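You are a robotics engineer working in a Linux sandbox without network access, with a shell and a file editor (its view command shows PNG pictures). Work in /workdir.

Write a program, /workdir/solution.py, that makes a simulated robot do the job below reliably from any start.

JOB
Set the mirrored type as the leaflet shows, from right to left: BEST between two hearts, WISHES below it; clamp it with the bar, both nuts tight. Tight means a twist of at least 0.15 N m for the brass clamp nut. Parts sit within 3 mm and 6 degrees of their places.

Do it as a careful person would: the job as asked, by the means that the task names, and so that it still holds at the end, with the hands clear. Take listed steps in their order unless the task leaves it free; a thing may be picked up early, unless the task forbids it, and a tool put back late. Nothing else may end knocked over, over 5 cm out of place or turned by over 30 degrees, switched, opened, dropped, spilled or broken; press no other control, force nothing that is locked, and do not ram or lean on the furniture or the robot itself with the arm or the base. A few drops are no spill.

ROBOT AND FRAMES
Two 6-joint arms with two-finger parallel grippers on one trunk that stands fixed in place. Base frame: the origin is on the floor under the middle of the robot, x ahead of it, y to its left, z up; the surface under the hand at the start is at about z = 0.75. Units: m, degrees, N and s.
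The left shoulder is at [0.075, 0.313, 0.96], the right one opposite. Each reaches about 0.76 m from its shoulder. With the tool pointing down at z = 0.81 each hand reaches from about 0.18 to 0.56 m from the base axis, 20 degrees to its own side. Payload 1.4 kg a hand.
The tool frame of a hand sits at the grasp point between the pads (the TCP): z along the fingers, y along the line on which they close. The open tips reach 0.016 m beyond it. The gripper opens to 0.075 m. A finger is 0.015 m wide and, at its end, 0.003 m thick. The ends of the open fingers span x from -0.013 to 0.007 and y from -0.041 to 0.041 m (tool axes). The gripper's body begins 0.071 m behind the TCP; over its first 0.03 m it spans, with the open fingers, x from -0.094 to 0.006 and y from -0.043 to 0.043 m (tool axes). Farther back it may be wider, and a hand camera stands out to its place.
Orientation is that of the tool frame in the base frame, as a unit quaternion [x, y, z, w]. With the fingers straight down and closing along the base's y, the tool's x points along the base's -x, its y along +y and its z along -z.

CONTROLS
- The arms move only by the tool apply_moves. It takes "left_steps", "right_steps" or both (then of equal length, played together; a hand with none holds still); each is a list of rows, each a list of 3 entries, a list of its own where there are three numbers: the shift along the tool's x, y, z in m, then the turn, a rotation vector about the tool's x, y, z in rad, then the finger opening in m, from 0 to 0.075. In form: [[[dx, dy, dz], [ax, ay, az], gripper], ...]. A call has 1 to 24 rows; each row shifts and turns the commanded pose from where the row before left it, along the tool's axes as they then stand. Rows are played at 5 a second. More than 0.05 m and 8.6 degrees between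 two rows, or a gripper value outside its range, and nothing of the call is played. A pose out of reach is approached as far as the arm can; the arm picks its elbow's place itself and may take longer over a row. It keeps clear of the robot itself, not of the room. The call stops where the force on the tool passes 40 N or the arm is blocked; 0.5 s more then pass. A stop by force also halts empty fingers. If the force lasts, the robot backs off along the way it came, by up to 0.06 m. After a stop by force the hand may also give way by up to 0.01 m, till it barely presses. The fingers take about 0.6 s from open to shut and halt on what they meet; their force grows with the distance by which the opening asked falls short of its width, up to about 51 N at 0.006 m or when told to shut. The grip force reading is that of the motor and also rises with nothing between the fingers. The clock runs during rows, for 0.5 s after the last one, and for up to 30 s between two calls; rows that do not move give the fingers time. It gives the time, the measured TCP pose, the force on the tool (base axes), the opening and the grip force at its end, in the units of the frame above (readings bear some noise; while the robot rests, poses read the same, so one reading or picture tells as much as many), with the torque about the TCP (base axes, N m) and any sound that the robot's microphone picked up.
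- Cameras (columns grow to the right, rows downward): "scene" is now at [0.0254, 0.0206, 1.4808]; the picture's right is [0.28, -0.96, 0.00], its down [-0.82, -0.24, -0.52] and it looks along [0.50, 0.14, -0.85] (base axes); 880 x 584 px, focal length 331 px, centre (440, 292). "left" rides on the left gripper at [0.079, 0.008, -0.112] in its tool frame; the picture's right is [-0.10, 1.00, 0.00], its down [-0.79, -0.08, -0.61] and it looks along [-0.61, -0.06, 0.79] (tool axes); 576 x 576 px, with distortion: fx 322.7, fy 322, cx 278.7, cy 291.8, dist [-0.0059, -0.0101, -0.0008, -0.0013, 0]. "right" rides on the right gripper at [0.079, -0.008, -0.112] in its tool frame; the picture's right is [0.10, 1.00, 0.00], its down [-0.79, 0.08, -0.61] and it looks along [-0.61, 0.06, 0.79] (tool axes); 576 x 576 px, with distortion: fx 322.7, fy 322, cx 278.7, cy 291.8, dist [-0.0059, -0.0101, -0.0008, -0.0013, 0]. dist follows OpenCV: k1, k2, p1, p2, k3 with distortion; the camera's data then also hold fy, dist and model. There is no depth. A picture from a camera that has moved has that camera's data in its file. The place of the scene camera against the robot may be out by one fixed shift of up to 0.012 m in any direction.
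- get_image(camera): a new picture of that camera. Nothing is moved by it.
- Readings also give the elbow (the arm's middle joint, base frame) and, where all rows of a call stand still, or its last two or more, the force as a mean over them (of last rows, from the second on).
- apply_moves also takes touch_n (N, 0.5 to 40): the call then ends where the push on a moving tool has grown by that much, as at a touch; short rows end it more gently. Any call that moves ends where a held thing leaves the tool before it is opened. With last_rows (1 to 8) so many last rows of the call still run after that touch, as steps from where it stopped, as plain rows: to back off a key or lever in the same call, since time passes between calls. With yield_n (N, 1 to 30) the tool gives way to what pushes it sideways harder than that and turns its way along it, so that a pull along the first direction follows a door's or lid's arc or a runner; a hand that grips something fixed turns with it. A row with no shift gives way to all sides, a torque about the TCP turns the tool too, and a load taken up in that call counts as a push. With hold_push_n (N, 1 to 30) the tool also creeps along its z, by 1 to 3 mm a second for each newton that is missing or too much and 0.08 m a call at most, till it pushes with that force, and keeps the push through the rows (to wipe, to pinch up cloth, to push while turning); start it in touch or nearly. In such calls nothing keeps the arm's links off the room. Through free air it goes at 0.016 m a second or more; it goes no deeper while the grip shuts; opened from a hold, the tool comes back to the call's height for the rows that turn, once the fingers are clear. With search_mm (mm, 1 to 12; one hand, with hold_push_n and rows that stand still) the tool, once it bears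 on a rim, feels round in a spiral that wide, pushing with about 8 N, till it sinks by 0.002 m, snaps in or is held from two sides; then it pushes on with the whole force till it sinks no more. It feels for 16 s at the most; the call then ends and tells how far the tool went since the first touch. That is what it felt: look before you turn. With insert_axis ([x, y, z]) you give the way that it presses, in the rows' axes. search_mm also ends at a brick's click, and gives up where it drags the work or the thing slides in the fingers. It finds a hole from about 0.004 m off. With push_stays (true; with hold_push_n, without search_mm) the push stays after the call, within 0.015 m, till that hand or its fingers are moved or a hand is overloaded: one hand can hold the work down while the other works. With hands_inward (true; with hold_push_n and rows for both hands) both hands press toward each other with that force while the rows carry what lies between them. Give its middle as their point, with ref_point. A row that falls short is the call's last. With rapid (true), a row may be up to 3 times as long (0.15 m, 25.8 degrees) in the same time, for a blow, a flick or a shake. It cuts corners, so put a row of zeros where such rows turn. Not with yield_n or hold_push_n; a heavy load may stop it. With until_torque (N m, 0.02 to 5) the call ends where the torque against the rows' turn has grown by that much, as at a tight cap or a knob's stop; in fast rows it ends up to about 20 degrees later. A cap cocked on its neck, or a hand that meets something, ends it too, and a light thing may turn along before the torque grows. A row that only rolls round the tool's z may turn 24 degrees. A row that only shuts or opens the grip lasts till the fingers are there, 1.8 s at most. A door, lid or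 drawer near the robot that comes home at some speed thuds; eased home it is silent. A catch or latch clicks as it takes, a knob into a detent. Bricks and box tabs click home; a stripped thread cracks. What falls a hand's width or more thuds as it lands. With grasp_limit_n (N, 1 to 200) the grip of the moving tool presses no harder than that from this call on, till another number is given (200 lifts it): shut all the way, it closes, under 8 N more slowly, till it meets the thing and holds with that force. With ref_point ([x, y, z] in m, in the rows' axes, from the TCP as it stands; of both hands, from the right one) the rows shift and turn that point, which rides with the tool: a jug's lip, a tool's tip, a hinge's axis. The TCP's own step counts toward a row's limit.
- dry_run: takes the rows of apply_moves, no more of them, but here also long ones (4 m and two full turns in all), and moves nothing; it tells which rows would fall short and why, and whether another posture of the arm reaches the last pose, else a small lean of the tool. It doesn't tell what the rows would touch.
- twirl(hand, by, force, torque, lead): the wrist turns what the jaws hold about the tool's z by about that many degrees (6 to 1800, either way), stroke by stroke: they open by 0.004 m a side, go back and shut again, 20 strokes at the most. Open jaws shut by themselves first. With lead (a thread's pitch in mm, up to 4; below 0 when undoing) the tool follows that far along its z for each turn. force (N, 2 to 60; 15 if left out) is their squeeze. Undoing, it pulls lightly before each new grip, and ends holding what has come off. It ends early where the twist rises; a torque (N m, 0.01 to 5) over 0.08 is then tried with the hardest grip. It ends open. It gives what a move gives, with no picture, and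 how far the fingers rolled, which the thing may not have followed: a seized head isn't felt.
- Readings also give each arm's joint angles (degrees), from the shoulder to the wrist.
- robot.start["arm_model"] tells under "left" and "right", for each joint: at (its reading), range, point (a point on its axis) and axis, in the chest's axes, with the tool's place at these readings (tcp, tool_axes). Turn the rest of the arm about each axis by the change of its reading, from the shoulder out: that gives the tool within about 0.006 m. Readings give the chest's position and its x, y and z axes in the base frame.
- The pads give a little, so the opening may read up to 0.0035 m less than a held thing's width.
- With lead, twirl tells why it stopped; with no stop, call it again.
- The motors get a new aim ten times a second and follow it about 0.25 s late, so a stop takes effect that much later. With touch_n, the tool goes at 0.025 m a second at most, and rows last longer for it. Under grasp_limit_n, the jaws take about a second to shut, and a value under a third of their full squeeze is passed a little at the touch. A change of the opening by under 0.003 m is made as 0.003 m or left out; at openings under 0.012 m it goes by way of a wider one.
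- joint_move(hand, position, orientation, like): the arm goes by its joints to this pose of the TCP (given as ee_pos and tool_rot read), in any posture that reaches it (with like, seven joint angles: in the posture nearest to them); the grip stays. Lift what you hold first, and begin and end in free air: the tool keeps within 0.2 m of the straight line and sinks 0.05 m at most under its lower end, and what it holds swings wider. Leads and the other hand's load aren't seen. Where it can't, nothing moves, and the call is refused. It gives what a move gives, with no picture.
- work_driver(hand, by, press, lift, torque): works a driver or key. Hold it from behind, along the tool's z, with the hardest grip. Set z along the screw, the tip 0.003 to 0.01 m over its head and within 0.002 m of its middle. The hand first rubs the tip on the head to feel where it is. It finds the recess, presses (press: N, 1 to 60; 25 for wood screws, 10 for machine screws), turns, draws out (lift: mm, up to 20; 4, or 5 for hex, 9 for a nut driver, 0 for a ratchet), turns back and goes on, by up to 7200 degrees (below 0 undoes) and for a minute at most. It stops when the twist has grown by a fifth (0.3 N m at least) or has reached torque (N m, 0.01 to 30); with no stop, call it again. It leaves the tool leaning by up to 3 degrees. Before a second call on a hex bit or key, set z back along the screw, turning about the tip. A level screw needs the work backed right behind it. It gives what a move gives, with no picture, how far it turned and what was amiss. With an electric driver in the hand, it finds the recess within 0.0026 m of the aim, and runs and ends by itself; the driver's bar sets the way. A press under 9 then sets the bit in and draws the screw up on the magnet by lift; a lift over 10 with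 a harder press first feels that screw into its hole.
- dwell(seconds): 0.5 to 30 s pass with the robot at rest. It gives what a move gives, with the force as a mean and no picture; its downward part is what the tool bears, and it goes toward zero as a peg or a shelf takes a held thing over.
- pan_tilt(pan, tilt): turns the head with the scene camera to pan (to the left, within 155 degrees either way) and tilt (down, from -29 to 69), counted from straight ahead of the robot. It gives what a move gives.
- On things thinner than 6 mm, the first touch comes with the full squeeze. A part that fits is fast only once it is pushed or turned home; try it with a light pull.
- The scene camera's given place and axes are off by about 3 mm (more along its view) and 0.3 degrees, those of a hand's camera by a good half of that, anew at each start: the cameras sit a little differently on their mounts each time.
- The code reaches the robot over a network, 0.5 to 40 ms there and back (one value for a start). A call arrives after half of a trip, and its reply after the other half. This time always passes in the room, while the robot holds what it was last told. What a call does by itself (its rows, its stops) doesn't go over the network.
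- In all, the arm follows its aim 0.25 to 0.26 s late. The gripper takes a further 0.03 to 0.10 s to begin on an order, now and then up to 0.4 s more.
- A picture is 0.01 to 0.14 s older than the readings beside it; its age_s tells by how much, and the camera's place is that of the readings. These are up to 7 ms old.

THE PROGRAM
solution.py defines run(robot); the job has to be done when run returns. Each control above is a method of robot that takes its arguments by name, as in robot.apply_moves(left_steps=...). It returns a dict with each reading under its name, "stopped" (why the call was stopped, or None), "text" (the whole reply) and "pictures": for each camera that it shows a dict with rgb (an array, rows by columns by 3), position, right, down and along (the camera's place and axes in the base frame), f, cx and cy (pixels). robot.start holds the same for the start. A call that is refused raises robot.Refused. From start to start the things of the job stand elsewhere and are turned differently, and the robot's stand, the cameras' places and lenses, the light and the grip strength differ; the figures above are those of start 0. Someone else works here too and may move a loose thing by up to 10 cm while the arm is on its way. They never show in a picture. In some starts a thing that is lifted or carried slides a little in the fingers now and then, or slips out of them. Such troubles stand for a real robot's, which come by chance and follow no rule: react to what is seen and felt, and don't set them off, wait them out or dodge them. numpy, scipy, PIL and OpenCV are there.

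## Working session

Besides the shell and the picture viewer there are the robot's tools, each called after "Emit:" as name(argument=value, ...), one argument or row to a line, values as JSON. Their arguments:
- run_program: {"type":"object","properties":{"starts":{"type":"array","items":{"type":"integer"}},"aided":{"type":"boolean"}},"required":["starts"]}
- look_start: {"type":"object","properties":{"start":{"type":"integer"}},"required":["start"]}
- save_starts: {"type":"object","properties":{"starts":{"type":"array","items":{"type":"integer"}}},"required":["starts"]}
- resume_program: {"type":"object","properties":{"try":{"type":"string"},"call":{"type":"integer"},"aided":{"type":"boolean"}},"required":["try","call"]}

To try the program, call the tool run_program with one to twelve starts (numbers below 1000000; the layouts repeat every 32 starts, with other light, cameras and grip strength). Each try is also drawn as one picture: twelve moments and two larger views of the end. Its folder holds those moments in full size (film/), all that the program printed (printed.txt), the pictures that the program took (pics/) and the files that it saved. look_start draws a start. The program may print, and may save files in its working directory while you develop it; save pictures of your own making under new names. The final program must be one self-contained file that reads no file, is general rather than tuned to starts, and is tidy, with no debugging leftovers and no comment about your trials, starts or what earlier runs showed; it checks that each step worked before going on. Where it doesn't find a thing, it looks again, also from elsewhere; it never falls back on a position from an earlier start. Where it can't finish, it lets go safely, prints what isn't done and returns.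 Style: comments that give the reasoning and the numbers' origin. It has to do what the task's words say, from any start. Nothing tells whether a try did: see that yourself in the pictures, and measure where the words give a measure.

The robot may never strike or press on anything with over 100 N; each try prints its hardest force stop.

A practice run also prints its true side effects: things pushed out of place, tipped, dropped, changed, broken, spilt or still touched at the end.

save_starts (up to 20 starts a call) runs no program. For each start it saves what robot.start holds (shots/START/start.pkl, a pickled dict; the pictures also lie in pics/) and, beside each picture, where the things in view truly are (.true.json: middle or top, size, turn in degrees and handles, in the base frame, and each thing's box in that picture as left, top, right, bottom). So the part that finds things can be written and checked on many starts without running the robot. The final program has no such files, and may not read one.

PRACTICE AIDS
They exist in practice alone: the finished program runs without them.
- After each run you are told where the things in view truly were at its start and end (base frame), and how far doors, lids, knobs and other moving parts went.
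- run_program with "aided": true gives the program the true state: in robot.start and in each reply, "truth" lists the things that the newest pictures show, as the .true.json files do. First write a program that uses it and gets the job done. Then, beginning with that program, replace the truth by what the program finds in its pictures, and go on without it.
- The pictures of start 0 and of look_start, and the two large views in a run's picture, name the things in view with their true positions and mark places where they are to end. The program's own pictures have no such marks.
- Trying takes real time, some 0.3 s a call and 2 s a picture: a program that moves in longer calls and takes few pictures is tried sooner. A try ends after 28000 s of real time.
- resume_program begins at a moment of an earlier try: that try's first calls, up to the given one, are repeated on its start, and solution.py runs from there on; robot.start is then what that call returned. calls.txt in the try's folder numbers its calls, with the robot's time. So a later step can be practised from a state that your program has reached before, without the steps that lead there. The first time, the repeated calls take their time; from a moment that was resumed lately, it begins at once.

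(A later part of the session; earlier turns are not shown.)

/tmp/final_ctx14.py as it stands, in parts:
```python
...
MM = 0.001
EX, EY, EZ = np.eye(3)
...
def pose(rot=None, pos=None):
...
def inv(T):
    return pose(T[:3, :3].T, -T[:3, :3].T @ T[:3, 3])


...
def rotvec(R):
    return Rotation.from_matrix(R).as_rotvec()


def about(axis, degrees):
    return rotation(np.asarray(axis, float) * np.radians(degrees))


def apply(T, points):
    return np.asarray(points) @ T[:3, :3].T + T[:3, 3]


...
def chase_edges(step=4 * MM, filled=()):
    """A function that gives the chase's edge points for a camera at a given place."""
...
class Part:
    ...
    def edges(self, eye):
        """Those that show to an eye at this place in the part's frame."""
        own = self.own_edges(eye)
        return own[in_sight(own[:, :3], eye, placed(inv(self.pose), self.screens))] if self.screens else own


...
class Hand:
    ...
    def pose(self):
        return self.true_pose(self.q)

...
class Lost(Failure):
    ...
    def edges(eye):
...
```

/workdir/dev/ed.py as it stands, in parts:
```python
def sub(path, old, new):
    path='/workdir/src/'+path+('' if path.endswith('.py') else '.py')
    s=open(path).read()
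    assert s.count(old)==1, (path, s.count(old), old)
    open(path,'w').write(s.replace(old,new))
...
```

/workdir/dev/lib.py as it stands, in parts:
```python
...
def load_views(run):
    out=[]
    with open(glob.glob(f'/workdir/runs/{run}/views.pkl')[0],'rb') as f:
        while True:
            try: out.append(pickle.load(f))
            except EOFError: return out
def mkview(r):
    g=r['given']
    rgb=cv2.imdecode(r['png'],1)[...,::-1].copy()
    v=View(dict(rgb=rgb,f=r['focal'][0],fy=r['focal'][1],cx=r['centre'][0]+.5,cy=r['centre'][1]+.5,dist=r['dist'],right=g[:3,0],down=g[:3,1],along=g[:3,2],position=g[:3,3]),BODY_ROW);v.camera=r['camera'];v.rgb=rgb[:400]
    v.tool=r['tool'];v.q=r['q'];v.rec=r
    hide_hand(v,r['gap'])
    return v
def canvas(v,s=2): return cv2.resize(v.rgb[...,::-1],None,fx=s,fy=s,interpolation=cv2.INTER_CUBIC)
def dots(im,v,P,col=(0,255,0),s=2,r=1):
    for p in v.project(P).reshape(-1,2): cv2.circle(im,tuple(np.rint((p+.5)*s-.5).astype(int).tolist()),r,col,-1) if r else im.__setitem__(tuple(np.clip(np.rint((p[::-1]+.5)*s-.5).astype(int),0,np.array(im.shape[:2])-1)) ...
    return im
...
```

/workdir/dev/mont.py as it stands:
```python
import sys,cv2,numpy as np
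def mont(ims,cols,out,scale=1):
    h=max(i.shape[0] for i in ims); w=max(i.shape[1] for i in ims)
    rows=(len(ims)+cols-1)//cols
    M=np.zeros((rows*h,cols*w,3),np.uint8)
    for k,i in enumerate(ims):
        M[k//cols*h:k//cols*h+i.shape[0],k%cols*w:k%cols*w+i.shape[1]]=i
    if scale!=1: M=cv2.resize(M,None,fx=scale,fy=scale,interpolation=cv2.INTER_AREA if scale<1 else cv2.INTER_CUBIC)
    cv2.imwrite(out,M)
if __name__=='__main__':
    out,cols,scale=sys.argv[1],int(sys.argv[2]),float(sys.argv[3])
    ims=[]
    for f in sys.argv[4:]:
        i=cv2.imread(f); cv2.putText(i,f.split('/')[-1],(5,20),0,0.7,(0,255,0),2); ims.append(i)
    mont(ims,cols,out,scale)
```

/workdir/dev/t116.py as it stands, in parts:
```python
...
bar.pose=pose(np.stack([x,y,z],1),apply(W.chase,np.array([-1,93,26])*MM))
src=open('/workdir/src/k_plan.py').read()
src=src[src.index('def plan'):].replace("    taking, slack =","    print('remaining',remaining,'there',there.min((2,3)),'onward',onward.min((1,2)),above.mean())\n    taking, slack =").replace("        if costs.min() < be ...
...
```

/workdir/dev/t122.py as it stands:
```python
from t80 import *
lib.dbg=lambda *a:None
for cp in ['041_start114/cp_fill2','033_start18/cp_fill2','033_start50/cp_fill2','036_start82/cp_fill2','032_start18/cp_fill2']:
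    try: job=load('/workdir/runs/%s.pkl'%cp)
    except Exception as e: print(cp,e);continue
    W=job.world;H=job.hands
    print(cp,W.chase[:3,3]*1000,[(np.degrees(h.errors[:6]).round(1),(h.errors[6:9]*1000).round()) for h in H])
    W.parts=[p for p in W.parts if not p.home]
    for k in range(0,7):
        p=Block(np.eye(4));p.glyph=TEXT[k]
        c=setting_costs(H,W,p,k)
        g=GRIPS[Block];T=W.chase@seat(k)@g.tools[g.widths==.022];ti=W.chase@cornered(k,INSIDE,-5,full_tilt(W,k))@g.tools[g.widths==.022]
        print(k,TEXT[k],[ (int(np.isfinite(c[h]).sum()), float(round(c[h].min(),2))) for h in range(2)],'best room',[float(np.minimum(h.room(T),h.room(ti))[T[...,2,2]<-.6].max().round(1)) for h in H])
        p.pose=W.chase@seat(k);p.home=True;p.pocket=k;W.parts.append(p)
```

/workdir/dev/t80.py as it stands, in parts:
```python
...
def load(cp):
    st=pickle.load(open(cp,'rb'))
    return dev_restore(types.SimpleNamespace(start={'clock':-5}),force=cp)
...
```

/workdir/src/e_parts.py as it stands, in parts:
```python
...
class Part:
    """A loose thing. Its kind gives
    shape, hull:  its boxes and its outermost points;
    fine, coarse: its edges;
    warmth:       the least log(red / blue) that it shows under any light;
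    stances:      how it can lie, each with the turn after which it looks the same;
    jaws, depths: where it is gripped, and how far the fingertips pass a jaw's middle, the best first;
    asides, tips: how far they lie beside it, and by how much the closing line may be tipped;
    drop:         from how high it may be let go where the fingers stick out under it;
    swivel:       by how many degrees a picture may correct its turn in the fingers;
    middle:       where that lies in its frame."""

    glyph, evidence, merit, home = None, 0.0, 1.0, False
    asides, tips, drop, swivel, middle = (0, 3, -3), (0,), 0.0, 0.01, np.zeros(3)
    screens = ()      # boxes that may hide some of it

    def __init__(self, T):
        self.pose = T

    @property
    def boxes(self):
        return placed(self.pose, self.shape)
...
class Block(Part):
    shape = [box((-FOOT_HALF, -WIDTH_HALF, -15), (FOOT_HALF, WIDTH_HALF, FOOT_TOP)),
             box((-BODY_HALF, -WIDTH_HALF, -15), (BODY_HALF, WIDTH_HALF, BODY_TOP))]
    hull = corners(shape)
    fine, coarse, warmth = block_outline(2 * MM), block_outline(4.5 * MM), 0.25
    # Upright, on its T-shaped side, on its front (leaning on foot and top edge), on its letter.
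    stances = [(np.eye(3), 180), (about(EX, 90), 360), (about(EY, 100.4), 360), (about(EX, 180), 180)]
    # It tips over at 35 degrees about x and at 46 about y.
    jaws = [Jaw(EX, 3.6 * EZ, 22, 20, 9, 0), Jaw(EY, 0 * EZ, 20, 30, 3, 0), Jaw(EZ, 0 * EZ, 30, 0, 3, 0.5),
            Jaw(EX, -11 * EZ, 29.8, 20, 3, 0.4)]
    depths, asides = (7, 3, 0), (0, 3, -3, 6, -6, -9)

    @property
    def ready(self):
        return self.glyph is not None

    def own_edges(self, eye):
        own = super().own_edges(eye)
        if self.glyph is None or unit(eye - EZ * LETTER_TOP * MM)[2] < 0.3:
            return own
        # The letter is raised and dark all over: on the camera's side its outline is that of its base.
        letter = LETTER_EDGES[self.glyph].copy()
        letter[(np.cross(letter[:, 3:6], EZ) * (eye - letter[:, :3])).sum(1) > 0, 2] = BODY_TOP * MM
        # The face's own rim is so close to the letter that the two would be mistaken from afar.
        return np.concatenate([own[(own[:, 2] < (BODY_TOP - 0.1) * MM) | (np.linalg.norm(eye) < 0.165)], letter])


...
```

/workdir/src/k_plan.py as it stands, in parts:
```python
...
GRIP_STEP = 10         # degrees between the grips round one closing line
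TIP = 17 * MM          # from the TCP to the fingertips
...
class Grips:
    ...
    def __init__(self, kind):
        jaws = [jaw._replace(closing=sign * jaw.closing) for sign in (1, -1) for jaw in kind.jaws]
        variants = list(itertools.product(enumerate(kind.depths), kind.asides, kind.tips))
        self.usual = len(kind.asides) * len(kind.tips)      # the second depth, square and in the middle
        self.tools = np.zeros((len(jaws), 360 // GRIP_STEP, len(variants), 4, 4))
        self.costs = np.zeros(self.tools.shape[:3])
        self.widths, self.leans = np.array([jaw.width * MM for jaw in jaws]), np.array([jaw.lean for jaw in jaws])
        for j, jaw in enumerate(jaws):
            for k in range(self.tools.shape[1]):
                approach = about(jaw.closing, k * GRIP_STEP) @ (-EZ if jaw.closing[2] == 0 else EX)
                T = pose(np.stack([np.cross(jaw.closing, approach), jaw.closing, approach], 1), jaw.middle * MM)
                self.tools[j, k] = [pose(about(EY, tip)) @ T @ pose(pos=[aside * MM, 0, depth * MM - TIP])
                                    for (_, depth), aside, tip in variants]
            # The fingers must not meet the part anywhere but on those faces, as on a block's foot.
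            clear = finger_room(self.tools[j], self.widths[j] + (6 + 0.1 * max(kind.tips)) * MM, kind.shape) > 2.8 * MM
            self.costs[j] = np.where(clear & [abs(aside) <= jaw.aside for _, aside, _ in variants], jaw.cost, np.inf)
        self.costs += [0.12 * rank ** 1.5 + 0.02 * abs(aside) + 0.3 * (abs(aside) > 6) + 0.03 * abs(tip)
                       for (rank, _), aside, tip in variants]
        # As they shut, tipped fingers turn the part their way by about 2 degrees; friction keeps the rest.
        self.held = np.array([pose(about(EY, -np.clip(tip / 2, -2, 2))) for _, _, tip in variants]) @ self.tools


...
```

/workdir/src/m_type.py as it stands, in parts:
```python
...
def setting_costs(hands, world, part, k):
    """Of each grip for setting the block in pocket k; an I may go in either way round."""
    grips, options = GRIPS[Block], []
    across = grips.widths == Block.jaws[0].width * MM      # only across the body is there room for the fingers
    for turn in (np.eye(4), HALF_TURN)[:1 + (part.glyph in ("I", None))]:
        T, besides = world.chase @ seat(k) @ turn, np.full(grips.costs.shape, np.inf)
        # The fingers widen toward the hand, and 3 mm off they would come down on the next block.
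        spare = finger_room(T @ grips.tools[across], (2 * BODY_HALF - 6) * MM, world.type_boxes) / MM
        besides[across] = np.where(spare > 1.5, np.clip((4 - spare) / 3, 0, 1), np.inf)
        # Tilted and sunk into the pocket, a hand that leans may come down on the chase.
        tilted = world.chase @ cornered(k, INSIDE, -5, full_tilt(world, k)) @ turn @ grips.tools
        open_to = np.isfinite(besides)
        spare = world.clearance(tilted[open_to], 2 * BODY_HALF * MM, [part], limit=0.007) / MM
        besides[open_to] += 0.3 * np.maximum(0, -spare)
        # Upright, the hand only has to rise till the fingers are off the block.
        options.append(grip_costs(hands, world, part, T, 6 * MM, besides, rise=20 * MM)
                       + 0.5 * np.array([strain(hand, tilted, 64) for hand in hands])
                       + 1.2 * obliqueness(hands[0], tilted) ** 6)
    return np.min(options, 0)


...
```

```bash
cd /workdir && cp -r src /tmp/src_ctx15a && python3 - <<'E'
import sys;sys.path.insert(0,'dev')
from ed import *
sub('k_plan.py','''        variants = list(itertools.product(enumerate(kind.depths), kind.asides, kind.tips))
''','''        variants = (list(itertools.product(enumerate(kind.depths), kind.asides, kind.tips, [0]))
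                    + list(itertools.product(enumerate(kind.depths), kind.finer, [0], [GRIP_STEP / 2])))
''')
sub('k_plan.py','''                self.tools[j, k] = [pose(about(EY, tip)) @ T @ pose(pos=[aside * MM, 0, depth * MM - TIP])
                                    for (_, depth), aside, tip in variants]
''','''                self.tools[j, k] = [pose(about(EY, tip)) @ T @ pose(about(EY, half))
                                    @ pose(pos=[aside * MM, 0, depth * MM - TIP]) for (_, depth), aside, tip, half in variants]
''')
sub('k_plan.py','''for _, aside, _ in variants], jaw.cost''','''for _, aside, *_ in variants], jaw.cost''')
sub('k_plan.py','''0.3 * (abs(aside) > 6) + 0.03 * abs(tip)
                       for (rank, _), aside, tip in variants]''','''0.3 * (abs(aside) > 6) + 0.03 * abs(tip) + 0.02 * half
                       for (rank, _), aside, tip, half in variants]''')
sub('k_plan.py','''for _, _, tip in variants]) @ self.tools''','''for _, _, tip, _ in variants]) @ self.tools''')
sub('e_parts.py','''    drop:         from''','''    finer:        the asides at which leans are tried in half steps, too;
    drop:         from''')
sub('e_parts.py','''    asides, tips, drop, swivel, middle = (0, 3, -3), (0,), 0.0, 0.01, np.zeros(3)''','''    asides, tips, finer, drop, swivel, middle = (0, 3, -3), (0,), (), 0.0, 0.01, np.zeros(3)''')
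sub('e_parts.py','''    depths, asides = (7, 3, 0), (0, 3, -3, 6, -6, -9)
''','''    depths, asides = (7, 3, 0), (0, 3, -3, 6, -6, -9)
    # At the end of the reach, only a few degrees lie between a stretched arm and fingers on the next block.
    finer = (-6, -9)
''')
E
cd dev && time python3 t122.py
```

```text
041_start114/cp_fill2 [549.01 -57.2  771.  ] [(array([-0.3,  0.4,  0.2, -0.3, -0.5, -0.1]), array([-1.,  9.,  4.])), (array([-0.2,  0.4,  0.1,  0. ,  1.5,  2.2]), array([-6.,  0.,  3.]))]
0 heart [(0, inf), (79, 0.34)] best room [-13.1, 26.0]
1 B [(0, inf), (13, 1.35)] best room [-8.3, 25.7]
2 E [(0, inf), (6, 1.65)] best room [-5.6, 24.3]
3 S [(0, inf), (3, 2.27)] best room [2.6, 21.9]
4 T [(4, 6.15), (3, 2.81)] best room [9.8, 18.2]
5 heart [(8, 2.14), (0, inf)] best room [15.8, 13.3]
6 W [(9, 5.19), (145, 0.11)] best room [14.2, 44.0]
033_start18/cp_fill2 [558.04 -67.13 771.  ] [(array([ 0. ,  0.4,  0.3, -0.3, -0.6, -0.1]), array([ 4., -7.,  3.])), (array([-0. ,  0.4,  0.2,  0. ,  1.8,  2.3]), array([  3., -12.,   2.]))]
0 heart [(0, inf), (69, 0.41)] best room [-12.8, 24.1]
1 B [(0, inf), (18, 1.4)] best room [-7.9, 24.0]
2 E [(0, inf), (12, 1.63)] best room [-5.2, 22.7]
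3 S [(0, inf), (6, 1.87)] best room [1.2, 20.5]
4 T [(0, inf), (2, 2.62)] best room [8.1, 16.9]
5 heart [(10, 2.08), (3, 2.89)] best room [13.9, 12.2]
6 W [(8, 5.24), (143, 0.11)] best room [13.5, 43.5]
033_start50/cp_fill2 [547.   -56.22 771.  ] [(array([ 0.1, -0.1,  0.5, -0.6, -0.7, -0.1]), array([-8.,  5.,  5.])), (array([-0.1,  0.1,  0.9, -0.3,  1.4,  2.6]), array([-5.,  2.,  3.]))]
0 heart [(0, inf), (76, 0.38)] best room [-12.9, 24.5]
1 B [(0, inf), (16, 1.37)] best room [-8.7, 24.5]
2 E [(0, inf), (10, 1.66)] best room [-5.5, 23.3]
3 S [(0, inf), (5, 2.29)] best room [0.5, 21.1]
4 T [(0, inf), (3, 2.8)] best room [7.6, 17.6]
5 heart [(9, 2.28), (0, inf)] best room [13.5, 12.9]
6 W [(7, 5.34), (147, 0.11)] best room [12.4, 43.7]
036_start82/cp_fill2 [559.43 -66.03 771.  ] [(array([ 0. ,  0.1,  0.4,  0. , -0.7, -0. ]), array([ 6., -6., -0.])), (array([-0. ,  0.7,  1. , -0.5,  1.4,  2.8]), array([ 7., -9.,  2.]))]
0 heart [(0, inf), (68, 0.42)] best room [-13.0, 23.5]
1 B [(0, inf), (16, 1.4)] best room [-8.2, 23.6]
2 E [(0, inf), (10, 1.68)] best room [-5.5, 22.5]
3 S [(0, inf), (5, 2.22)] best room [2.0, 20.4]
4 T [(2, 5.71), (3, 2.73)] best room [9.0, 17.0]
5 heart [(10, 2.14), (2, 3.11)] best room [14.8, 12.4]
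6 W [(9, 5.2), (146, 0.11)] best room [14.0, 43.4]
032_start18/cp_fill2 [558.04 -67.13 771.  ] [(array([ 0. ,  0.4,  0.3, -0.3, -0.6, -0.1]), array([ 4., -7.,  3.])), (array([-0. ,  0.4,  0.2,  0. ,  1.8,  2.3]), array([  3., -12.,   2.]))]
0 heart [(0, inf), (69, 0.41)] best room [-12.8, 24.1]
1 B [(0, inf), (18, 1.4)] best room [-7.9, 24.0]
2 E [(0, inf), (12, 1.69)] best room [-5.2, 22.7]
3 S [(0, inf), (6, 1.99)] best room [1.2, 20.5]
4 T [(0, inf), (2, 2.71)] best room [8.1, 16.9]
5 heart [(10, 2.06), (3, 3.02)] best room [13.9, 12.2]
6 W [(8, 5.24), (145, 0.11)] best room [13.5, 43.5]
real	0m10.966s
user	0m15.118s
sys	0m0.662s
```

```bash
cd /workdir && python3 - <<'E'
import sys;sys.path.insert(0,'dev')
from ed import *
sub('m_type.py','''np.where(spare > 1.5, np.clip((4 - spare) / 3, 0, 1), np.inf)''','''np.where(spare > 0.8, np.clip((4 - spare) / 3, 0, 1) + 2 * (spare < 1.5), np.inf)''')
E
head -24 runs/041_start102/dev.txt | cut -c1-150; grep -n "^##\|FAIL\|reread\|found\|>>" runs/041_start102/dev.txt | tail -n +18 | cut -c1-170; python3 - <<'E'
import json
for c in ('scene',):
    for t in json.load(open('/workdir/shots/6/pics/000_%s.true.json'%c))['things']:
        if 'block' in t['name']: print(t['name'],t.get('centre'),t.get('tilt'),t.get('yaw'))
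E
```

```text
left 8 [-0.02 -0.08  1.02  1.82 -0.18  2.91] [17.31 -0.89  2.12] [ 0.07 -0.24 -0.02] [ 0.66 -0.36 -0.72]
right 8 [-0.12  0.05  0.2  -2.03 -0.15  2.82] [-6.07  2.06  0.43] [-0.59 -0.39 -0.09] [-0.11  1.14  1.1 ]
   bar 0.77 [99.05 93.42 -0.05] [0.01 1.   0.  ] [-0. -0.  1.] [([96, 0, 0], 0, -90.0)]
   bar check 0.77 [  99.19  109.42   -4.03   97.32 -106.57   -4.36] [([96, 0, 0], 0, -90.0)]
   found H block 0.81 [-123. -232.   -6.]
   found B block 0.75 [  75. -236.    3.]
   found block 0.64 [ 23. 225.   2.]
   found S block 0.83 [ -37. -187.    3.]
   found A block 0.68 [ 35. 291.   3.]
   found F block 0.58 [ 36. 179.   3.]
   found heart block 0.73 [  21. -295.    3.]
   found N block 0.75 [-26. 181.   3.]
   found S block 0.77 [  32. -180.    3.]
   found block 0.61 [ -86. -325.   -7.]
   found E block 0.72 [ 97. 181.   3.]
   found nut 0.82 [ -42. -279.   -7.]
   found nut 0.85 [  18. -349.  -16.]
   found E block 0.73 [ 85. 233.   3.]
   found T block 0.70 [ 53. 344.   0.]
   found block 0.80 [-51. 378.  -8.]
   found heart block 0.81 [-61. 229.   2.]
CHECKPOINT survey t=151.3
## heart block right cost 1.20 at [  21. -295.    3.] up [-0.  0.  1.] z [-0.17  0.   -0.98] w 22.0 home t=151
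   reached [ 1.59 -0.63  0.81]
23:## heart block right cost 1.20 at [  21. -295.    3.] up [-0.  0.  1.] z [-0.17  0.   -0.98] w 22.0 home t=151
41:## B block right cost 1.39 at [  75. -236.    3.] up [ 0. -0.  1.] z [-0.34 -0.   -0.94] w 22.0 home t=193
59:## E block left cost 2.18 at [ 97. 181.   3.] up [ 0. -0.  1.] z [-0.34  0.   -0.94] w 22.0 home t=223
113:   FAIL: the E block didn't go into its pocket
114:>> Trying again: the E block didn't go into its pocket.
120:## E block right cost 1.58 at [-121.    3.   -6.] up [-0.  0.  1.] z [-0.34  0.   -0.94] w 22.0 home t=354
138:## S block right cost 1.72 at [  32. -180.    3.] up [ 0. -0.  1.] z [-0.5  -0.   -0.87] w 22.0 home t=387
156:## T block left cost 2.90 at [ 53. 344.   0.] up [0.32 0.32 0.89] z [ 0.16 -0.32 -0.94] w 20.0 ('stop', array([-120.,    0.]), array([0., 0., 1.])) t=414
162:## T block left cost 2.18 at [-120.    4.   -6.] up [0. 0. 1.] z [-0.34  0.   -0.94] w 22.0 home t=440
190:## heart block left cost 1.84 at [-61. 229.   2.] up [0. 0. 1.] z [-0.17  0.   -0.98] w 22.0 home t=481
208:## block left cost 2.51 at [-51. 378.  -8.] up [-0.98  0.   -0.18] z [ 0.51  0.   -0.86] w 20.0 ('stop', array([-120.,  -90.]), array([-0.34,  0.  ,  0.94])) t=507
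214:## block left cost 2.07 at [-121.  -88.   -5.] up [ 0. -0.  1.] z [ 0. -0. -1.] w 22.0 ('stop', array([-120.,    0.]), array([0., 0., 1.])) t=536
215:>> Planning anew: the W block lies otherwise than it seemed.
216:## W block right cost 1.07 at [-120.  -85.   -5.] up [-0.  0.  1.] z [-0.  0. -1.] w 22.0 home t=543
234:## block left cost 4.35 at [ 23. 225.   2.] up [ 0.  0. -1.] z [-0.77  0.   -0.64] w 20.0 ('stop', array([-150.,  150.]), array([ 0.98,  0.  , -0.18])) t=575
240:## block right cost 2.64 at [-145.  157.   -7.] up [ 0.98 -0.   -0.18] z [-0.77 -0.   -0.64] w 20.0 ('stop', array([-180.,  -30.]), array([0.34, 0.  , 0.94])) t=602
241:   FAIL: the block isn't where it should be
242:>> Trying again: the block isn't where it should be.
243:   found block 0.68 [-143.  157.   -8.]
244:## block left cost 2.62 at [-143.  157.   -8.] up [-0.98 -0.   -0.18] z [ 0.51 -0.   -0.86] w 20.0 ('stop', array([-120.,  -90.]), array([-0.34,  0.  ,  0.94])) t=636
250:## block right cost 2.17 at [-119.  -87.   -5.] up [ 0. -0.  1.] z [ 0.  0. -1.] w 20.0 ('stop', array([-120.,   60.]), array([0., 0., 1.])) t=664
251:>> Planning anew: the S block lies otherwise than it seemed.
252:## block right cost 4.56 at [ -86. -325.   -7.] up [ 0.  0. -1.] z [ 0.34  0.   -0.94] w 20.0 ('stop', array([-180.,   30.]), array([-0.94,  0.  , -0.35])) t=674
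258:## block left cost 2.64 at [-182.   23.   -8.] up [-0.98 -0.   -0.18] z [-0.77  0.   -0.64] w 20.0 ('stop', array([-120.,   60.]), array([-0.17,  0.  ,  0.98])) t=697
259:   FAIL: the block isn't where it should be
260:>> Trying again: the block isn't where it should be.
261:   found block 0.69 [-184.   19.   -8.]
262:## block right cost 2.79 at [-184.   19.   -8.] up [-0.98  0.   -0.18] z [-0.77 -0.   -0.64] w 20.0 ('stop', array([-180.,   90.]), array([-0.34,  0.  ,  0.94])) t=72
263:>> Planning anew: the T block lies otherwise than it seemed.
264:>> Not done: setting the type, laying the bar, tightening the nuts (no I was found).
heart type block [0.393, 0.268, 0.774] 0 -42.0
letter e type block [0.537, 0.273, 0.774] 0 -175.0
letter s type block [0.421, -0.147, 0.774] 0 -140.0
letter t type block [0.507, 0.383, 0.77] 22 139.0
heart type block [0.479, -0.253, 0.774] 0 -176.0
letter w type block [0.402, 0.416, 0.764] 100 9.0
letter i type block [0.372, -0.284, 0.769] 21 -114.0
letter s type block [0.489, -0.14, 0.774] 0 -90.0
letter h type block [0.335, -0.193, 0.765] 0 91.0
letter e type block [0.549, 0.22, 0.774] 0 -90.0
letter s type block [0.48, 0.265, 0.774] 0 -100.0
```

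```bash
cd /workdir && sed -n '59,119p;234,264p' runs/041_start102/dev.txt | cut -c1-190; cat dev/show.py | head -40
```

```text
## E block left cost 2.18 at [ 97. 181.   3.] up [ 0. -0.  1.] z [-0.34  0.   -0.94] w 22.0 home t=223
   reached [-0.05  0.11  0.41]
   held 0.72 [ 2.74 -0.68  0.63]
   took 0.82 [-2.69  0.68 -1.04] 0.1 0.0211
   held 0.72 [ 0.3  -0.2  -0.34]
   chase [-0.11  1.62  1.23] 0.80 488 1
   hover [ 0.32  0.12 -1.42]
   above  [ 4.5 -3.7  5.1] rot [-12.3  -9.    1. ] ('err', [-0.9, 7.8, 2.5], ([1, 8, 17], 16, -90.0))
   land   [ 3.3 -3.  -2.1] rot [-11.7  -8.4   1.1] ('err', [-1.0, 8.3, 1.9], ([0, 9, 9], 15, -89.0))
   corner [-3.4 13.8 -6.5] rot [-9.5 -7.5  2.6]
   press  [ 2.1  8.  -2.9] rot [0.9 0.3 1.1] ('err', [-0.4, 7.9, 3.7], ([2, 16, 6], 1, -89.0))
   chase [-0.6   0.84 -0.2 ] 0.77 472 1
   held 0.74 [-0.19  0.04  0.34]
   verdict -1.2 [ 2.29 10.94  3.34] 11.2
   held 0.72 [ 0.32 -0.02 -0.39]
   chase [0.03 2.46 1.61] 0.80 489 1
   hover [ 1.08 -0.86 -0.47]
   above  [ 3.5 -5.3  3.7] rot [-11.9  -8.7   0.8]
   land   [ 7.  -7.9 -3. ] rot [-12.4  -9.4   0.8]
   corner [-11.1   3.   -4.6] rot [-11.6  -6.4   1.6] ('err', [0.7, 4.2, 4.8], ([-12, 11, 9], 15, -89.0))
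   press  [-9.7  3.1 -2.6] rot [ 0.4  2.1 -0. ] ('err', [-0.9, 7.0, 3.7], ([-10, 10, 6], 1, -90.0))
   chase [ 0.99  0.55 -0.4 ] 0.91 406 1
   held 0.73 [-0.51  0.04  0.73]
   verdict -0.1 [-10.41   8.08   4.41] 13.2
   held 0.74 [ 0.45 -0.05 -0.59]
   chase [1.54 1.05 0.7 ] 0.94 487 1
   hover [-0.8   2.14 -1.29]
   above  [ 8.5 -4.5  5.8] rot [-12.2  -9.3   0.9] ('err', [1.1, 7.7, 0.8], ([7, 7, 16], 15, -90.0))
   land   [ 8.4 -3.6 -1.5] rot [-12.2  -9.4   1. ] ('err', [1.2, 6.8, 2.0], ([7, 7, 10], 15, -90.0))
   corner [-5.2 12.4 -5.9] rot [-10.2  -7.3   2.6] ('err', [4.9, 6.0, 4.2], ([-2, 22, 7], 13, -88.0))
   press  [-0.6  3.6 -2.5] rot [0.8 0.2 0.1] ('err', [1.6, 6.6, 3.2], ([1, 10, 6], 1, -90.0))
   chase [-0.71 -0.96 -0.94] 0.84 469 1
   held 0.72 [-0.64  0.08  0.88]
   verdict -0.2 [0.77 8.24 4.56] 8.3
   held 0.74 [ 0.76 -0.07 -0.9 ]
   chase [1.4  1.06 0.92] 0.92 490 1
   hover [-0.78  0.44 -0.13]
   above  [ 4.9 -3.2  4.6] rot [-12.2  -9.1   0.8] ('err', [1.7, 7.3, 2.0], ([4, 8, 16], 15, -90.0))
   land   [ 4.4 -2.1 -1.5] rot [-12.2  -9.    0.9] ('err', [1.1, 6.2, 1.1], ([3, 8, 9], 15, -90.0))
   corner [-5.2 14.2 -6.3] rot [-9.9 -7.5  2.8] ('err', [5.0, 6.2, 3.5], ([-2, 24, 6], 13, -88.0))
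   press  [-0.9  6.8 -2.9] rot [1.  0.1 0.6] ('err', [1.8, 7.3, 3.5], ([1, 14, 6], 1, -89.0))
   chase [-0.75 -0.99 -0.67] 0.87 474 1
   held 0.72 [-0.2   0.07  0.32]
   verdict -1.0 [ 0.68 11.11  3.95] 11.1
   held 0.74 [ 0.35 -0.07 -0.47]
   chase [0.93 0.92 0.47] 0.95 488 1
   hover [ 1.65 -0.65  0.15]
   above  [ 2.5 -3.3  2.9] rot [-12.1  -8.9   1. ] ('err', [1.0, 7.4, 1.7], ([1, 8, 14], 15, -90.0))
   land   [ 3.  -3.3 -1.4] rot [-12.   -8.7   1. ] ('err', [0.4, 7.5, 1.1], ([1, 8, 9], 15, -90.0))
   corner [-4.6 14.4 -6. ] rot [-9.8 -7.1  2.8] ('err', [4.3, 6.1, 3.4], ([-2, 24, 6], 13, -88.0))
   press  [ 2.   7.7 -2.4] rot [0.9 0.2 0.7] ('err', [0.8, 7.4, 3.1], ([3, 15, 6], 1, -89.0))
   chase [-1.05 -1.92 -1.25] 0.88 503 1
   held 0.75 [-0.14  0.1   0.4 ]
   verdict -0.2 [ 3.69 12.54  4.25] 13.1
   FAIL: the E block didn't go into its pocket
>> Trying again: the E block didn't go into its pocket.
   held 0.77 [ 0.16 -0.08 -0.19]
   chase [-0.61  0.11  0.28] 0.92 516 1
   chase [-0.61  1.54  0.73] 0.98 644 1
   chase [-0.19 -0.23 -0.54] 0.87 544 1
   misses 0:0.8 1:0.3
## block left cost 4.35 at [ 23. 225.   2.] up [ 0.  0. -1.] z [-0.77  0.   -0.64] w 20.0 ('stop', array([-150.,  150.]), array([ 0.98,  0.  , -0.18])) t=575
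   reached [-0.35 -0.6   0.43]
   held 0.65 [ 2.09 -1.08  1.3 ]
   took 0.65 [-1.74  1.08 -1.72] 0.0 0.0191
   held 0.65 [ 0.24 -0.14 -0.14]
   put block 0.60 [5.23 7.23 0.13] 0.5
## block right cost 2.64 at [-145.  157.   -7.] up [ 0.98 -0.   -0.18] z [-0.77 -0.   -0.64] w 20.0 ('stop', array([-180.,  -30.]), array([0.34, 0.  , 0.94])) t=602
   FAIL: the block isn't where it should be
>> Trying again: the block isn't where it should be.
   found block 0.68 [-143.  157.   -8.]
## block left cost 2.62 at [-143.  157.   -8.] up [-0.98 -0.   -0.18] z [ 0.51 -0.   -0.86] w 20.0 ('stop', array([-120.,  -90.]), array([-0.34,  0.  ,  0.94])) t=636
   reached [0.61 1.73 1.02]
   held 0.79 [-1.46 -1.09 -1.63]
   took 0.83 [0.86 1.09 0.61] 0.3 0.019
   held 0.79 [ 0.23  0.36 -0.43]
   put block 0.86 [1.4  2.51 0.68] 0.7
## block right cost 2.17 at [-119.  -87.   -5.] up [ 0. -0.  1.] z [ 0.  0. -1.] w 20.0 ('stop', array([-120.,   60.]), array([0., 0., 1.])) t=664
>> Planning anew: the S block lies otherwise than it seemed.
## block right cost 4.56 at [ -86. -325.   -7.] up [ 0.  0. -1.] z [ 0.34  0.   -0.94] w 20.0 ('stop', array([-180.,   30.]), array([-0.94,  0.  , -0.35])) t=674
   reached [-0.02 -0.05 -0.76]
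   held 0.51 [-0.42 -0.14  1.65]
   took 0.76 [ 0.44  0.14 -0.89] 0.1 0.0192
   held 0.53 [-0.29  0.04 -1.15]
   put block 0.71 [-2.04 -7.08 -0.34] 1.1
## block left cost 2.64 at [-182.   23.   -8.] up [-0.98 -0.   -0.18] z [-0.77  0.   -0.64] w 20.0 ('stop', array([-120.,   60.]), array([-0.17,  0.  ,  0.98])) t=697
   FAIL: the block isn't where it should be
>> Trying again: the block isn't where it should be.
   found block 0.69 [-184.   19.   -8.]
## block right cost 2.79 at [-184.   19.   -8.] up [-0.98  0.   -0.18] z [-0.77 -0.   -0.64] w 20.0 ('stop', array([-180.,   90.]), array([-0.34,  0.  ,  0.94])) t=725
>> Planning anew: the T block lies otherwise than it seemed.
>> Not done: setting the type, laying the bar, tightening the nuts (no I was found).
from lib import *
# show.py run i,j,k [crop]  -> /tmp/a.png ; without indices lists tags
R=load_views(sys.argv[1])
if len(sys.argv)<3:
    last=None
    for i,r in enumerate(R):
        if (r['tag'],r['hand'])!=last: print(i,r['tag'],r['hand'][0],end=' | ');last=(r['tag'],r['hand'])
    print(len(R));sys.exit()
idx=[]
for a in sys.argv[2].split(','):
    idx+=list(range(int(a.split(':')[0]),int(a.split(':')[1]))) if ':' in a else [int(a)]
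mode=sys.argv[3] if len(sys.argv)>3 else 'top'
ims=[]
for i in idx:
    r=R[i];v=mkview(r);s=2 if mode=='zoom' else 1;im=canvas(v,s)
    for kind,T,glyph in r.get('parts',[]) if mode!='raw' else []:
        p=globals()[kind](T);p.glyph=glyph;E=p.edges(apply(inv(T),v.camera[:3,3]));P=apply(T,E[:,:3])
        if (apply(inv(v.camera),P)[:,2]>.03).all(): dots(im,v,P[v.sees(v.project(P),1)|(s==2)],(0,255,0),s,0)
    im=im[130*2:330*2,180*2:380*2] if mode=='zoom' else cv2.resize(im[:390],None,fx=.7,fy=.7,interpolation=cv2.INTER_AREA)
    cv2.putText(im,'%d %s'%(i,r['tag']),(3,14),0,.5,(0,255,255),1);ims.append(im)
while len(ims)%4 and len(ims)>4: ims.append(0*ims[0])
cv2.imwrite('/tmp/a.png',np.vstack([np.hstack(ims[k:k+4]) for k in range(0,len(ims),4)]))
```

```bash
cd /workdir/dev && python3 show.py 041_start102 | cut -c1-900
```

```text
0 calib l | 8 calib r | 16 survey l | 19 survey r | 34 survey l | 46 take r | 48 set0 r | 50 proof r | 51 take r | 53 set1 r | 55 proof r | 56 take l | 58 set2 l | 70 survey r | 76 survey l | 79 take r | 81 set2 r | 83 proof r | 84 take r | 86 set3 r | 88 proof r | 89 take l | 91 put l | 93 take l | 95 set4 l | 99 proof l | 100 take l | 102 set5 l | 104 proof l | 105 take l | 107 put l | 109 take l | 110 take r | 112 set6 r | 114 proof r | 115 take l | 117 put l | 119 take r | 120 survey l | 125 take l | 127 put l | 129 take r | 132 put r | 134 take l | 135 survey l | 139 survey r | 142 take r | 143 survey r | 155 survey l | 179 survey r | 203 survey l | 227 survey r | 251 survey l | 263
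```

```bash
cd /workdir/dev && cat > t124.py <<'E'
from lib import *
R=load_views(sys.argv[1]);ims=[]
for i in map(int,sys.argv[2].split(',')):
    r=R[i];v=mkview(r);s=4;im=canvas(v,s)
    for kind,T,glyph in r.get('parts',[]):
        p=globals()[kind](T);p.glyph=glyph;E=p.edges(apply(inv(T),v.camera[:3,3]));P=apply(T,E[:,:3])
        if (apply(inv(v.camera),P)[:,2]>.03).all(): dots(im,v,P,(0,255,0),s,1)
    im=im[130*s:310*s,200*s:360*s];cv2.putText(im,'%d %s'%(i,r['tag']),(3,14),0,.5,(0,255,255),1);ims.append(im)
cv2.imwrite('/tmp/a.png',np.hstack(ims))
E
python3 t124.py 041_start102 56,57,60
```

```text
(no output)
```

View /tmp/a.png

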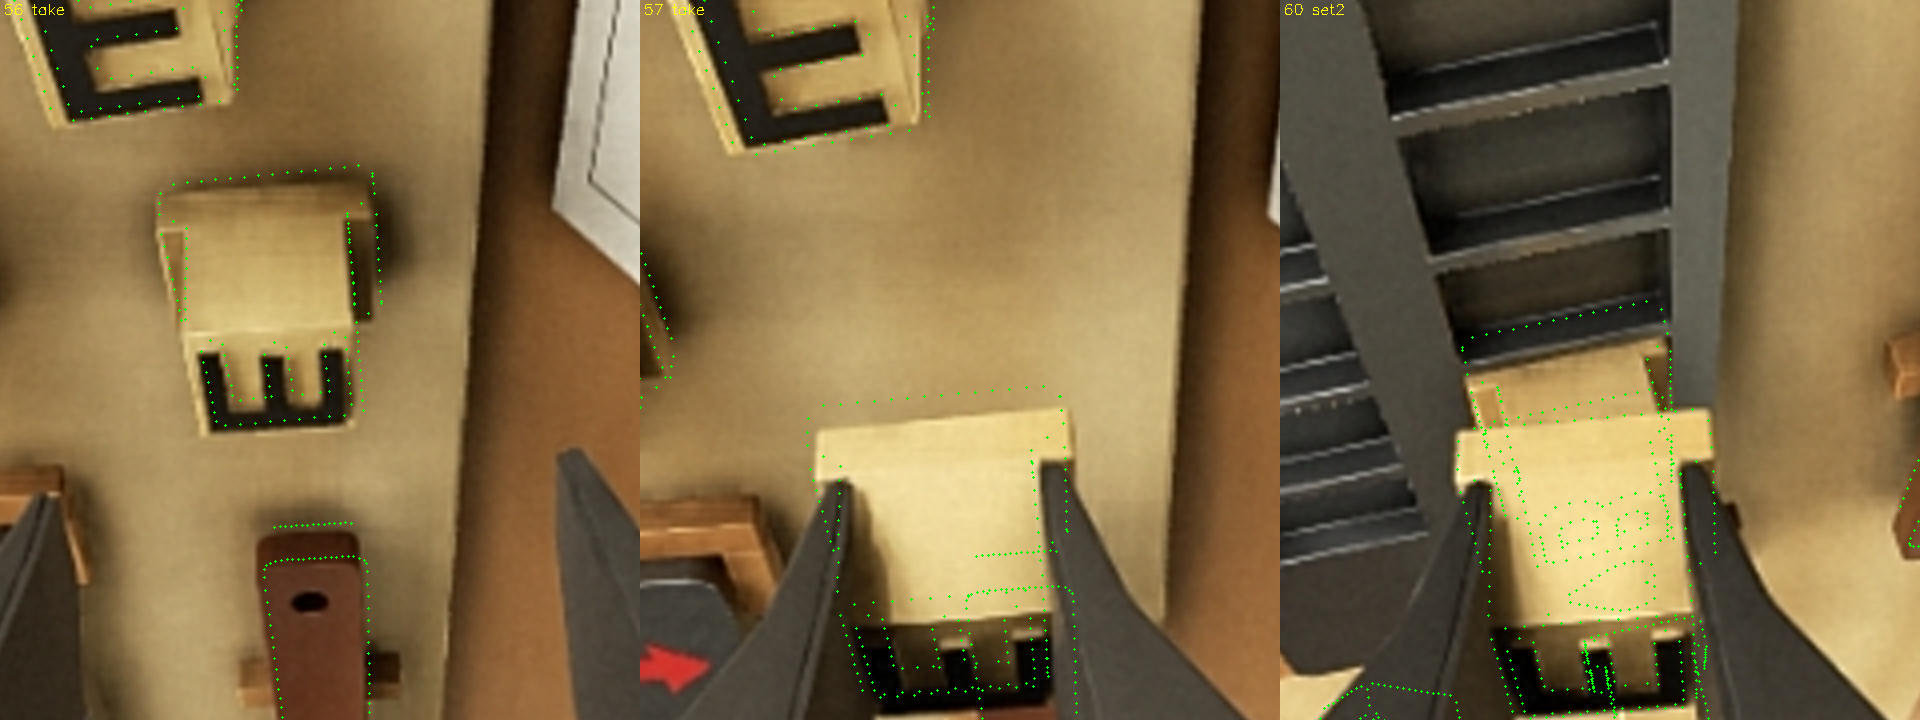

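```bash
cd /workdir/dev && cat > t125.py <<'E'
from lib import *
R=load_views(sys.argv[1]);ims=[]
for i in map(int,sys.argv[2].split(',')):
    r=R[i];v=mkview(r);s=6;im=canvas(v,s)
    kind,T,glyph=r['parts'][-1]
    p=globals()[kind](T);p.glyph=glyph;E=p.edges(apply(inv(T),v.camera[:3,3]));P=apply(T,E[:,:3])
    dots(im,v,P,(0,255,0),s,2)
    print(i,r['grip'][:3,3]*1000,r['grip'][:3,2],np.linalg.norm(T[:3,3]-v.camera[:3,3]))
    im=im[215*s:325*s,228*s:328*s];cv2.putText(im,'%d %s'%(i,r['tag']),(3,14),0,.5,(0,255,255),1);ims.append(im)
cv2.imwrite('/tmp/a.png',np.hstack(ims))
E
python3 t125.py 041_start102 58,62,95
```

```text
58 [-0.68 12.6  12.81] [ 0.   -0.34 -0.94] 0.15461432424474392
62 [-0.82 12.41 12.52] [ 0.   -0.34 -0.94] 0.15428286472659386
95 [-1.16 10.46 14.34] [-0.   -0.34 -0.94] 0.15378777476949315
```

View /tmp/a.png

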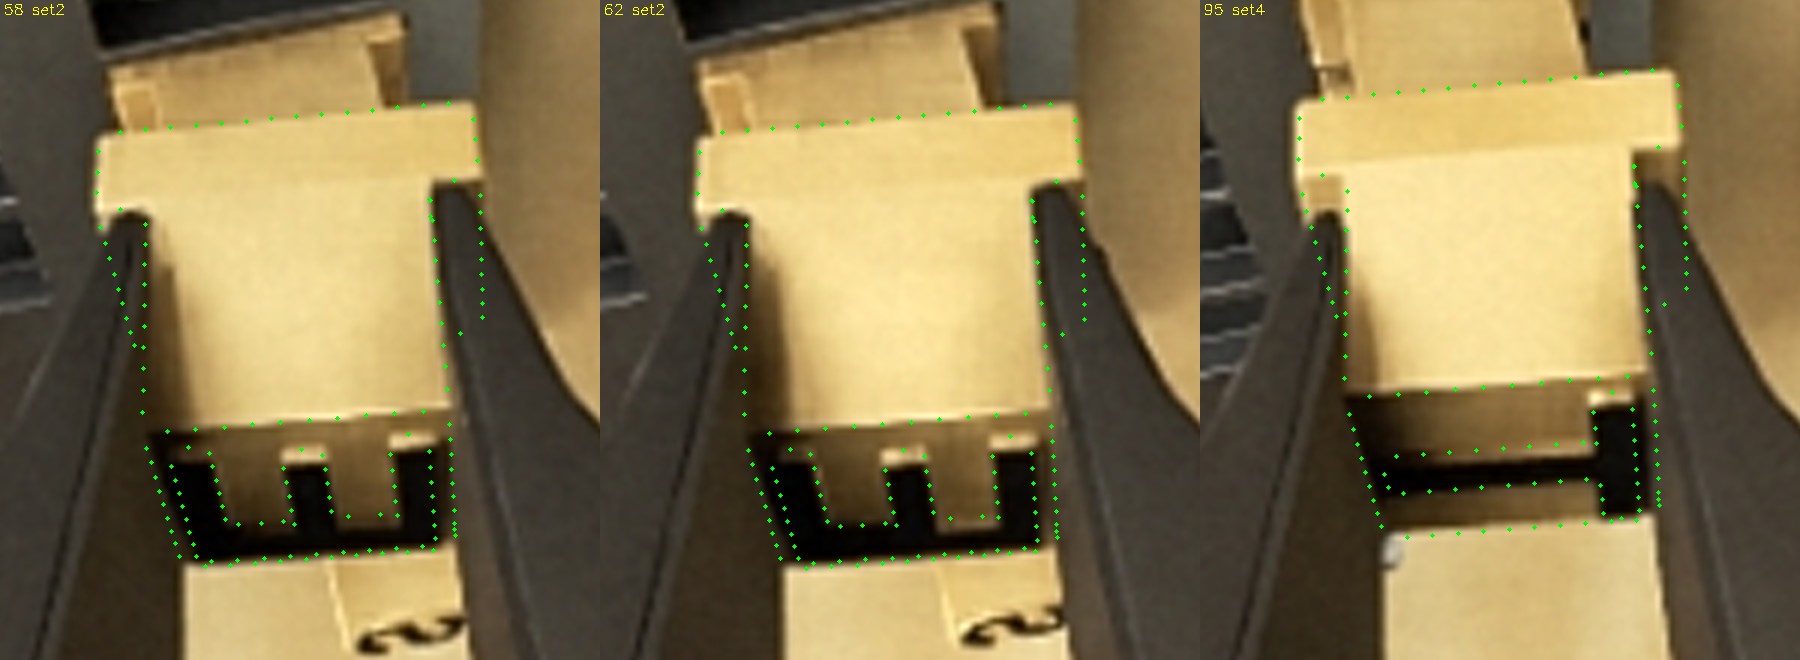

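```bash
cd /workdir/dev && cat > t126.py <<'E'
from lib import *
R=load_views(sys.argv[1]);ims=[]
for i in map(int,sys.argv[2].split(',')):
    r=R[i];v=mkview(r);s=2;im=canvas(v,s)
    T=R[i+1]['seen'];E=chase_edges(2.5*MM,[])(apply(inv(T),v.camera[:3,3]));P=apply(T,E[:,:3])
    dots(im,v,P,(0,255,0),s,1)
    print(i,T[:3,3]*1000,np.degrees(rotvec(T[:3,:3])),apply(inv(T),v.camera[:3,3])*1000)
    im=im[0:390*s,100*s:500*s];cv2.putText(im,'%d %s'%(i,r['tag']),(3,14),0,.5,(0,255,255),1);ims.append(im)
cv2.imwrite('/tmp/a.png',np.hstack(ims))
E
python3 t126.py 041_start102 58,95; sed -n '162,207p' ../runs/041_start102/dev.txt | cut -c1-150; sed -n '120,137p' ../runs/041_start102/dev.txt | cut -c1-150
```

```text
58 [459.81  38.48 772.23] [-0.48 -0.59  0.05] [ 14.04 134.45 111.19]
95 [460.44  38.33 770.7 ] [ 0.25  0.06 -0.1 ] [ 12.37 180.94 120.09]
## T block left cost 2.18 at [-120.    4.   -6.] up [0. 0. 1.] z [-0.34  0.   -0.94] w 22.0 home t=440
   reached [-0.83 -1.86  0.67]
   held 0.80 [ 0.99 -1.16 -0.33]
   took 0.81 [-0.16  1.16 -0.33] 0.2 0.0211
   held 0.73 [ 0.85  0.17 -1.41]
   chase [ 0.52  1.47 -0.3 ] 0.87 463 1
   hover [-0.11  1.04 -0.17]
   above  [ 5.5 -4.6  4.4] rot [-12.2  -9.    0.9] ('err', [0.0, 7.7, 1.2], ([3, 7, 15], 15, -90.0))
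   land   [ 5.2 -4.1 -1.1] rot [-12.2  -9.1   1. ] ('err', [0.4, 7.2, 0.7], ([3, 7, 9], 15, -90.0))
   corner [-3.4  9.3 -4.4] rot [-10.6  -8.3   2.2] ('err', [2.5, 5.1, 3.3], ([-3, 18, 8], 14, -89.0))
   press  [-2.2  7.4 -2.1] rot [1.1 0.4 0.5] ('err', [1.0, 7.8, 2.9], ([-1, 15, 6], 2, -90.0))
   chase [-0.92 -0.96 -0.9 ] 0.84 406 1
   held 0.75 [-0.16 -0.07  0.21]
   verdict -1.1 [-1.09 11.87  3.69] 11.9
   held 0.73 [ 0.1   0.06 -0.01]
   chase [0.22 0.7  0.11] 0.86 418 1
   hover [ 1.55 -2.2   1.09]
   above  [ 2.3 -5.8  2. ] rot [-12.   -8.6   0.8] ('err', [0.1, 7.1, 0.7], ([0, 5, 12], 14, -90.0))
   land   [ 6.5 -6.5 -4.7] rot [-12.1  -9.1   1. ] ('err', [0.0, 5.7, 1.3], ([4, 3, 6], 15, -90.0))
   corner [-2.5 -2.5 -7.1] rot [-12.3  -8.1   1.2] ('err', [1.7, 2.6, 2.9], ([-3, 4, 5], 15, -90.0))
   press  [-0.  -3.4 -7.9] rot [-0.7  0.2 -0.2] ('err', [-1.0, 4.2, 2.3], ([-1, 1, 0], 0, -91.0))
   chase [-0.14  0.74 -1.13] 0.86 424 1
   held 0.67 [ 0.37  0.07 -0.52]
   verdict -6.8 [-0.15 -2.37 -1.6 ] 2.4
   chase [-1.13 -0.43 -0.49] 0.91 633 1
   misses 0:1.1 1:0.7 2:0.8 3:0.4 4:0.4
   SET 4 [('t', [-1, 1, 0], 0, -90.0)]
CHECKPOINT fill4 t=481.1
## heart block left cost 1.84 at [-61. 229.   2.] up [0. 0. 1.] z [-0.17  0.   -0.98] w 22.0 home t=481
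   reached [ 0.05 -0.44 -0.18]
   held 0.82 [ 1.87 -1.12 -0.28]
   took 0.86 [-1.92  1.12  0.47] 0.1 0.0211
   held 0.77 [ 0.49  0.01 -0.84]
   chase [-0.66 -1.02 -0.86] 0.86 426 1
   hover [ 1.19  0.6  -0.27]
   above  [ 5.2 -3.3  3.9] rot [-12.2  -9.2   0.7] ('err', [-1.6, 4.6, 0.7], ([1, 5, 14], 15, -90.0))
   land   [ 4.5 -4.7 -4.8] rot [-11.8  -9.    1.1] ('err', [-1.0, 3.9, 0.5], ([1, 3, 5], 15, -90.0))
   corner [-1.9 -0.5 -6.6] rot [-11.9  -8.4   1.5] ('err', [1.2, 0.6, 2.4], ([-3, 4, 5], 15, -90.0))
   press  [-0.3 -2.9 -7.7] rot [-0.3  0.1  0.2] ('err', [-0.7, 3.7, 2.1], ([-1, 1, 0], 0, -90.0))
   chase [-0.97 -0.38 -1.49] 0.84 283 1
   held 0.62 [ 0.24  0.05 -0.2 ]
   verdict -7.2 [-0.11 -2.01 -1.83] 2.0
   chase [-0.75 -0.48 -0.84] 0.90 610 1
   misses 0:1.1 1:0.3 2:0.6 3:0.4 4:0.3 5:0.6
   SET 5 [('heart', [-1, 1, 0], 0, -89.0)]
CHECKPOINT fill5 t=507.1
## E block right cost 1.58 at [-121.    3.   -6.] up [-0.  0.  1.] z [-0.34  0.   -0.94] w 22.0 home t=354
   reached [-0.32  0.63  0.02]
   held 0.75 [ 1.89  0.17 -0.45]
   took 0.83 [-1.57 -0.17  0.42] 0.2 0.0211
   held 0.76 [-0.01 -0.09  0.05]
   chase [1.56 0.67 0.45] 0.82 546 1
   hover [-1.17  0.33  2.79]
   above  [ 4.5 -2.9  1.4] rot [-11.8  -9.    1.2] ('err', [-0.0, -1.9, 1.3], ([2, -1, 12], 15, -89.0))
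   land   [ 4.5 -2.8 -3.9] rot [-11.6  -9.    1.2] ('err', [-0.0, -1.9, 1.6], ([2, -1, 7], 14, -89.0))
   corner [-5.   5.3 -5.7] rot [-10.7  -8.1   1.4] ('err', [5.2, -5.8, 1.7], ([-2, 3, 5], 14, -89.0))
   press  [-1.3  2.4 -6.5] rot [0.5 0.1 0.3] ('err', [1.2, -2.3, 1.1], ([0, 0, 0], 1, -89.0))
   chase [0.76 0.44 0.25] 0.83 419 1
   held 0.72 [-0.96 -0.02  0.99]
   verdict -5.6 [ 0.33 -0.38 -0.09] 0.5
   chase [-1.67  2.6   0.54] 0.93 583 1
   misses 1:0.4 2:0.5
   SET 2 [('e', [0, 0, 0], 0, -89.0)]
CHECKPOINT fill2 t=387.9
```

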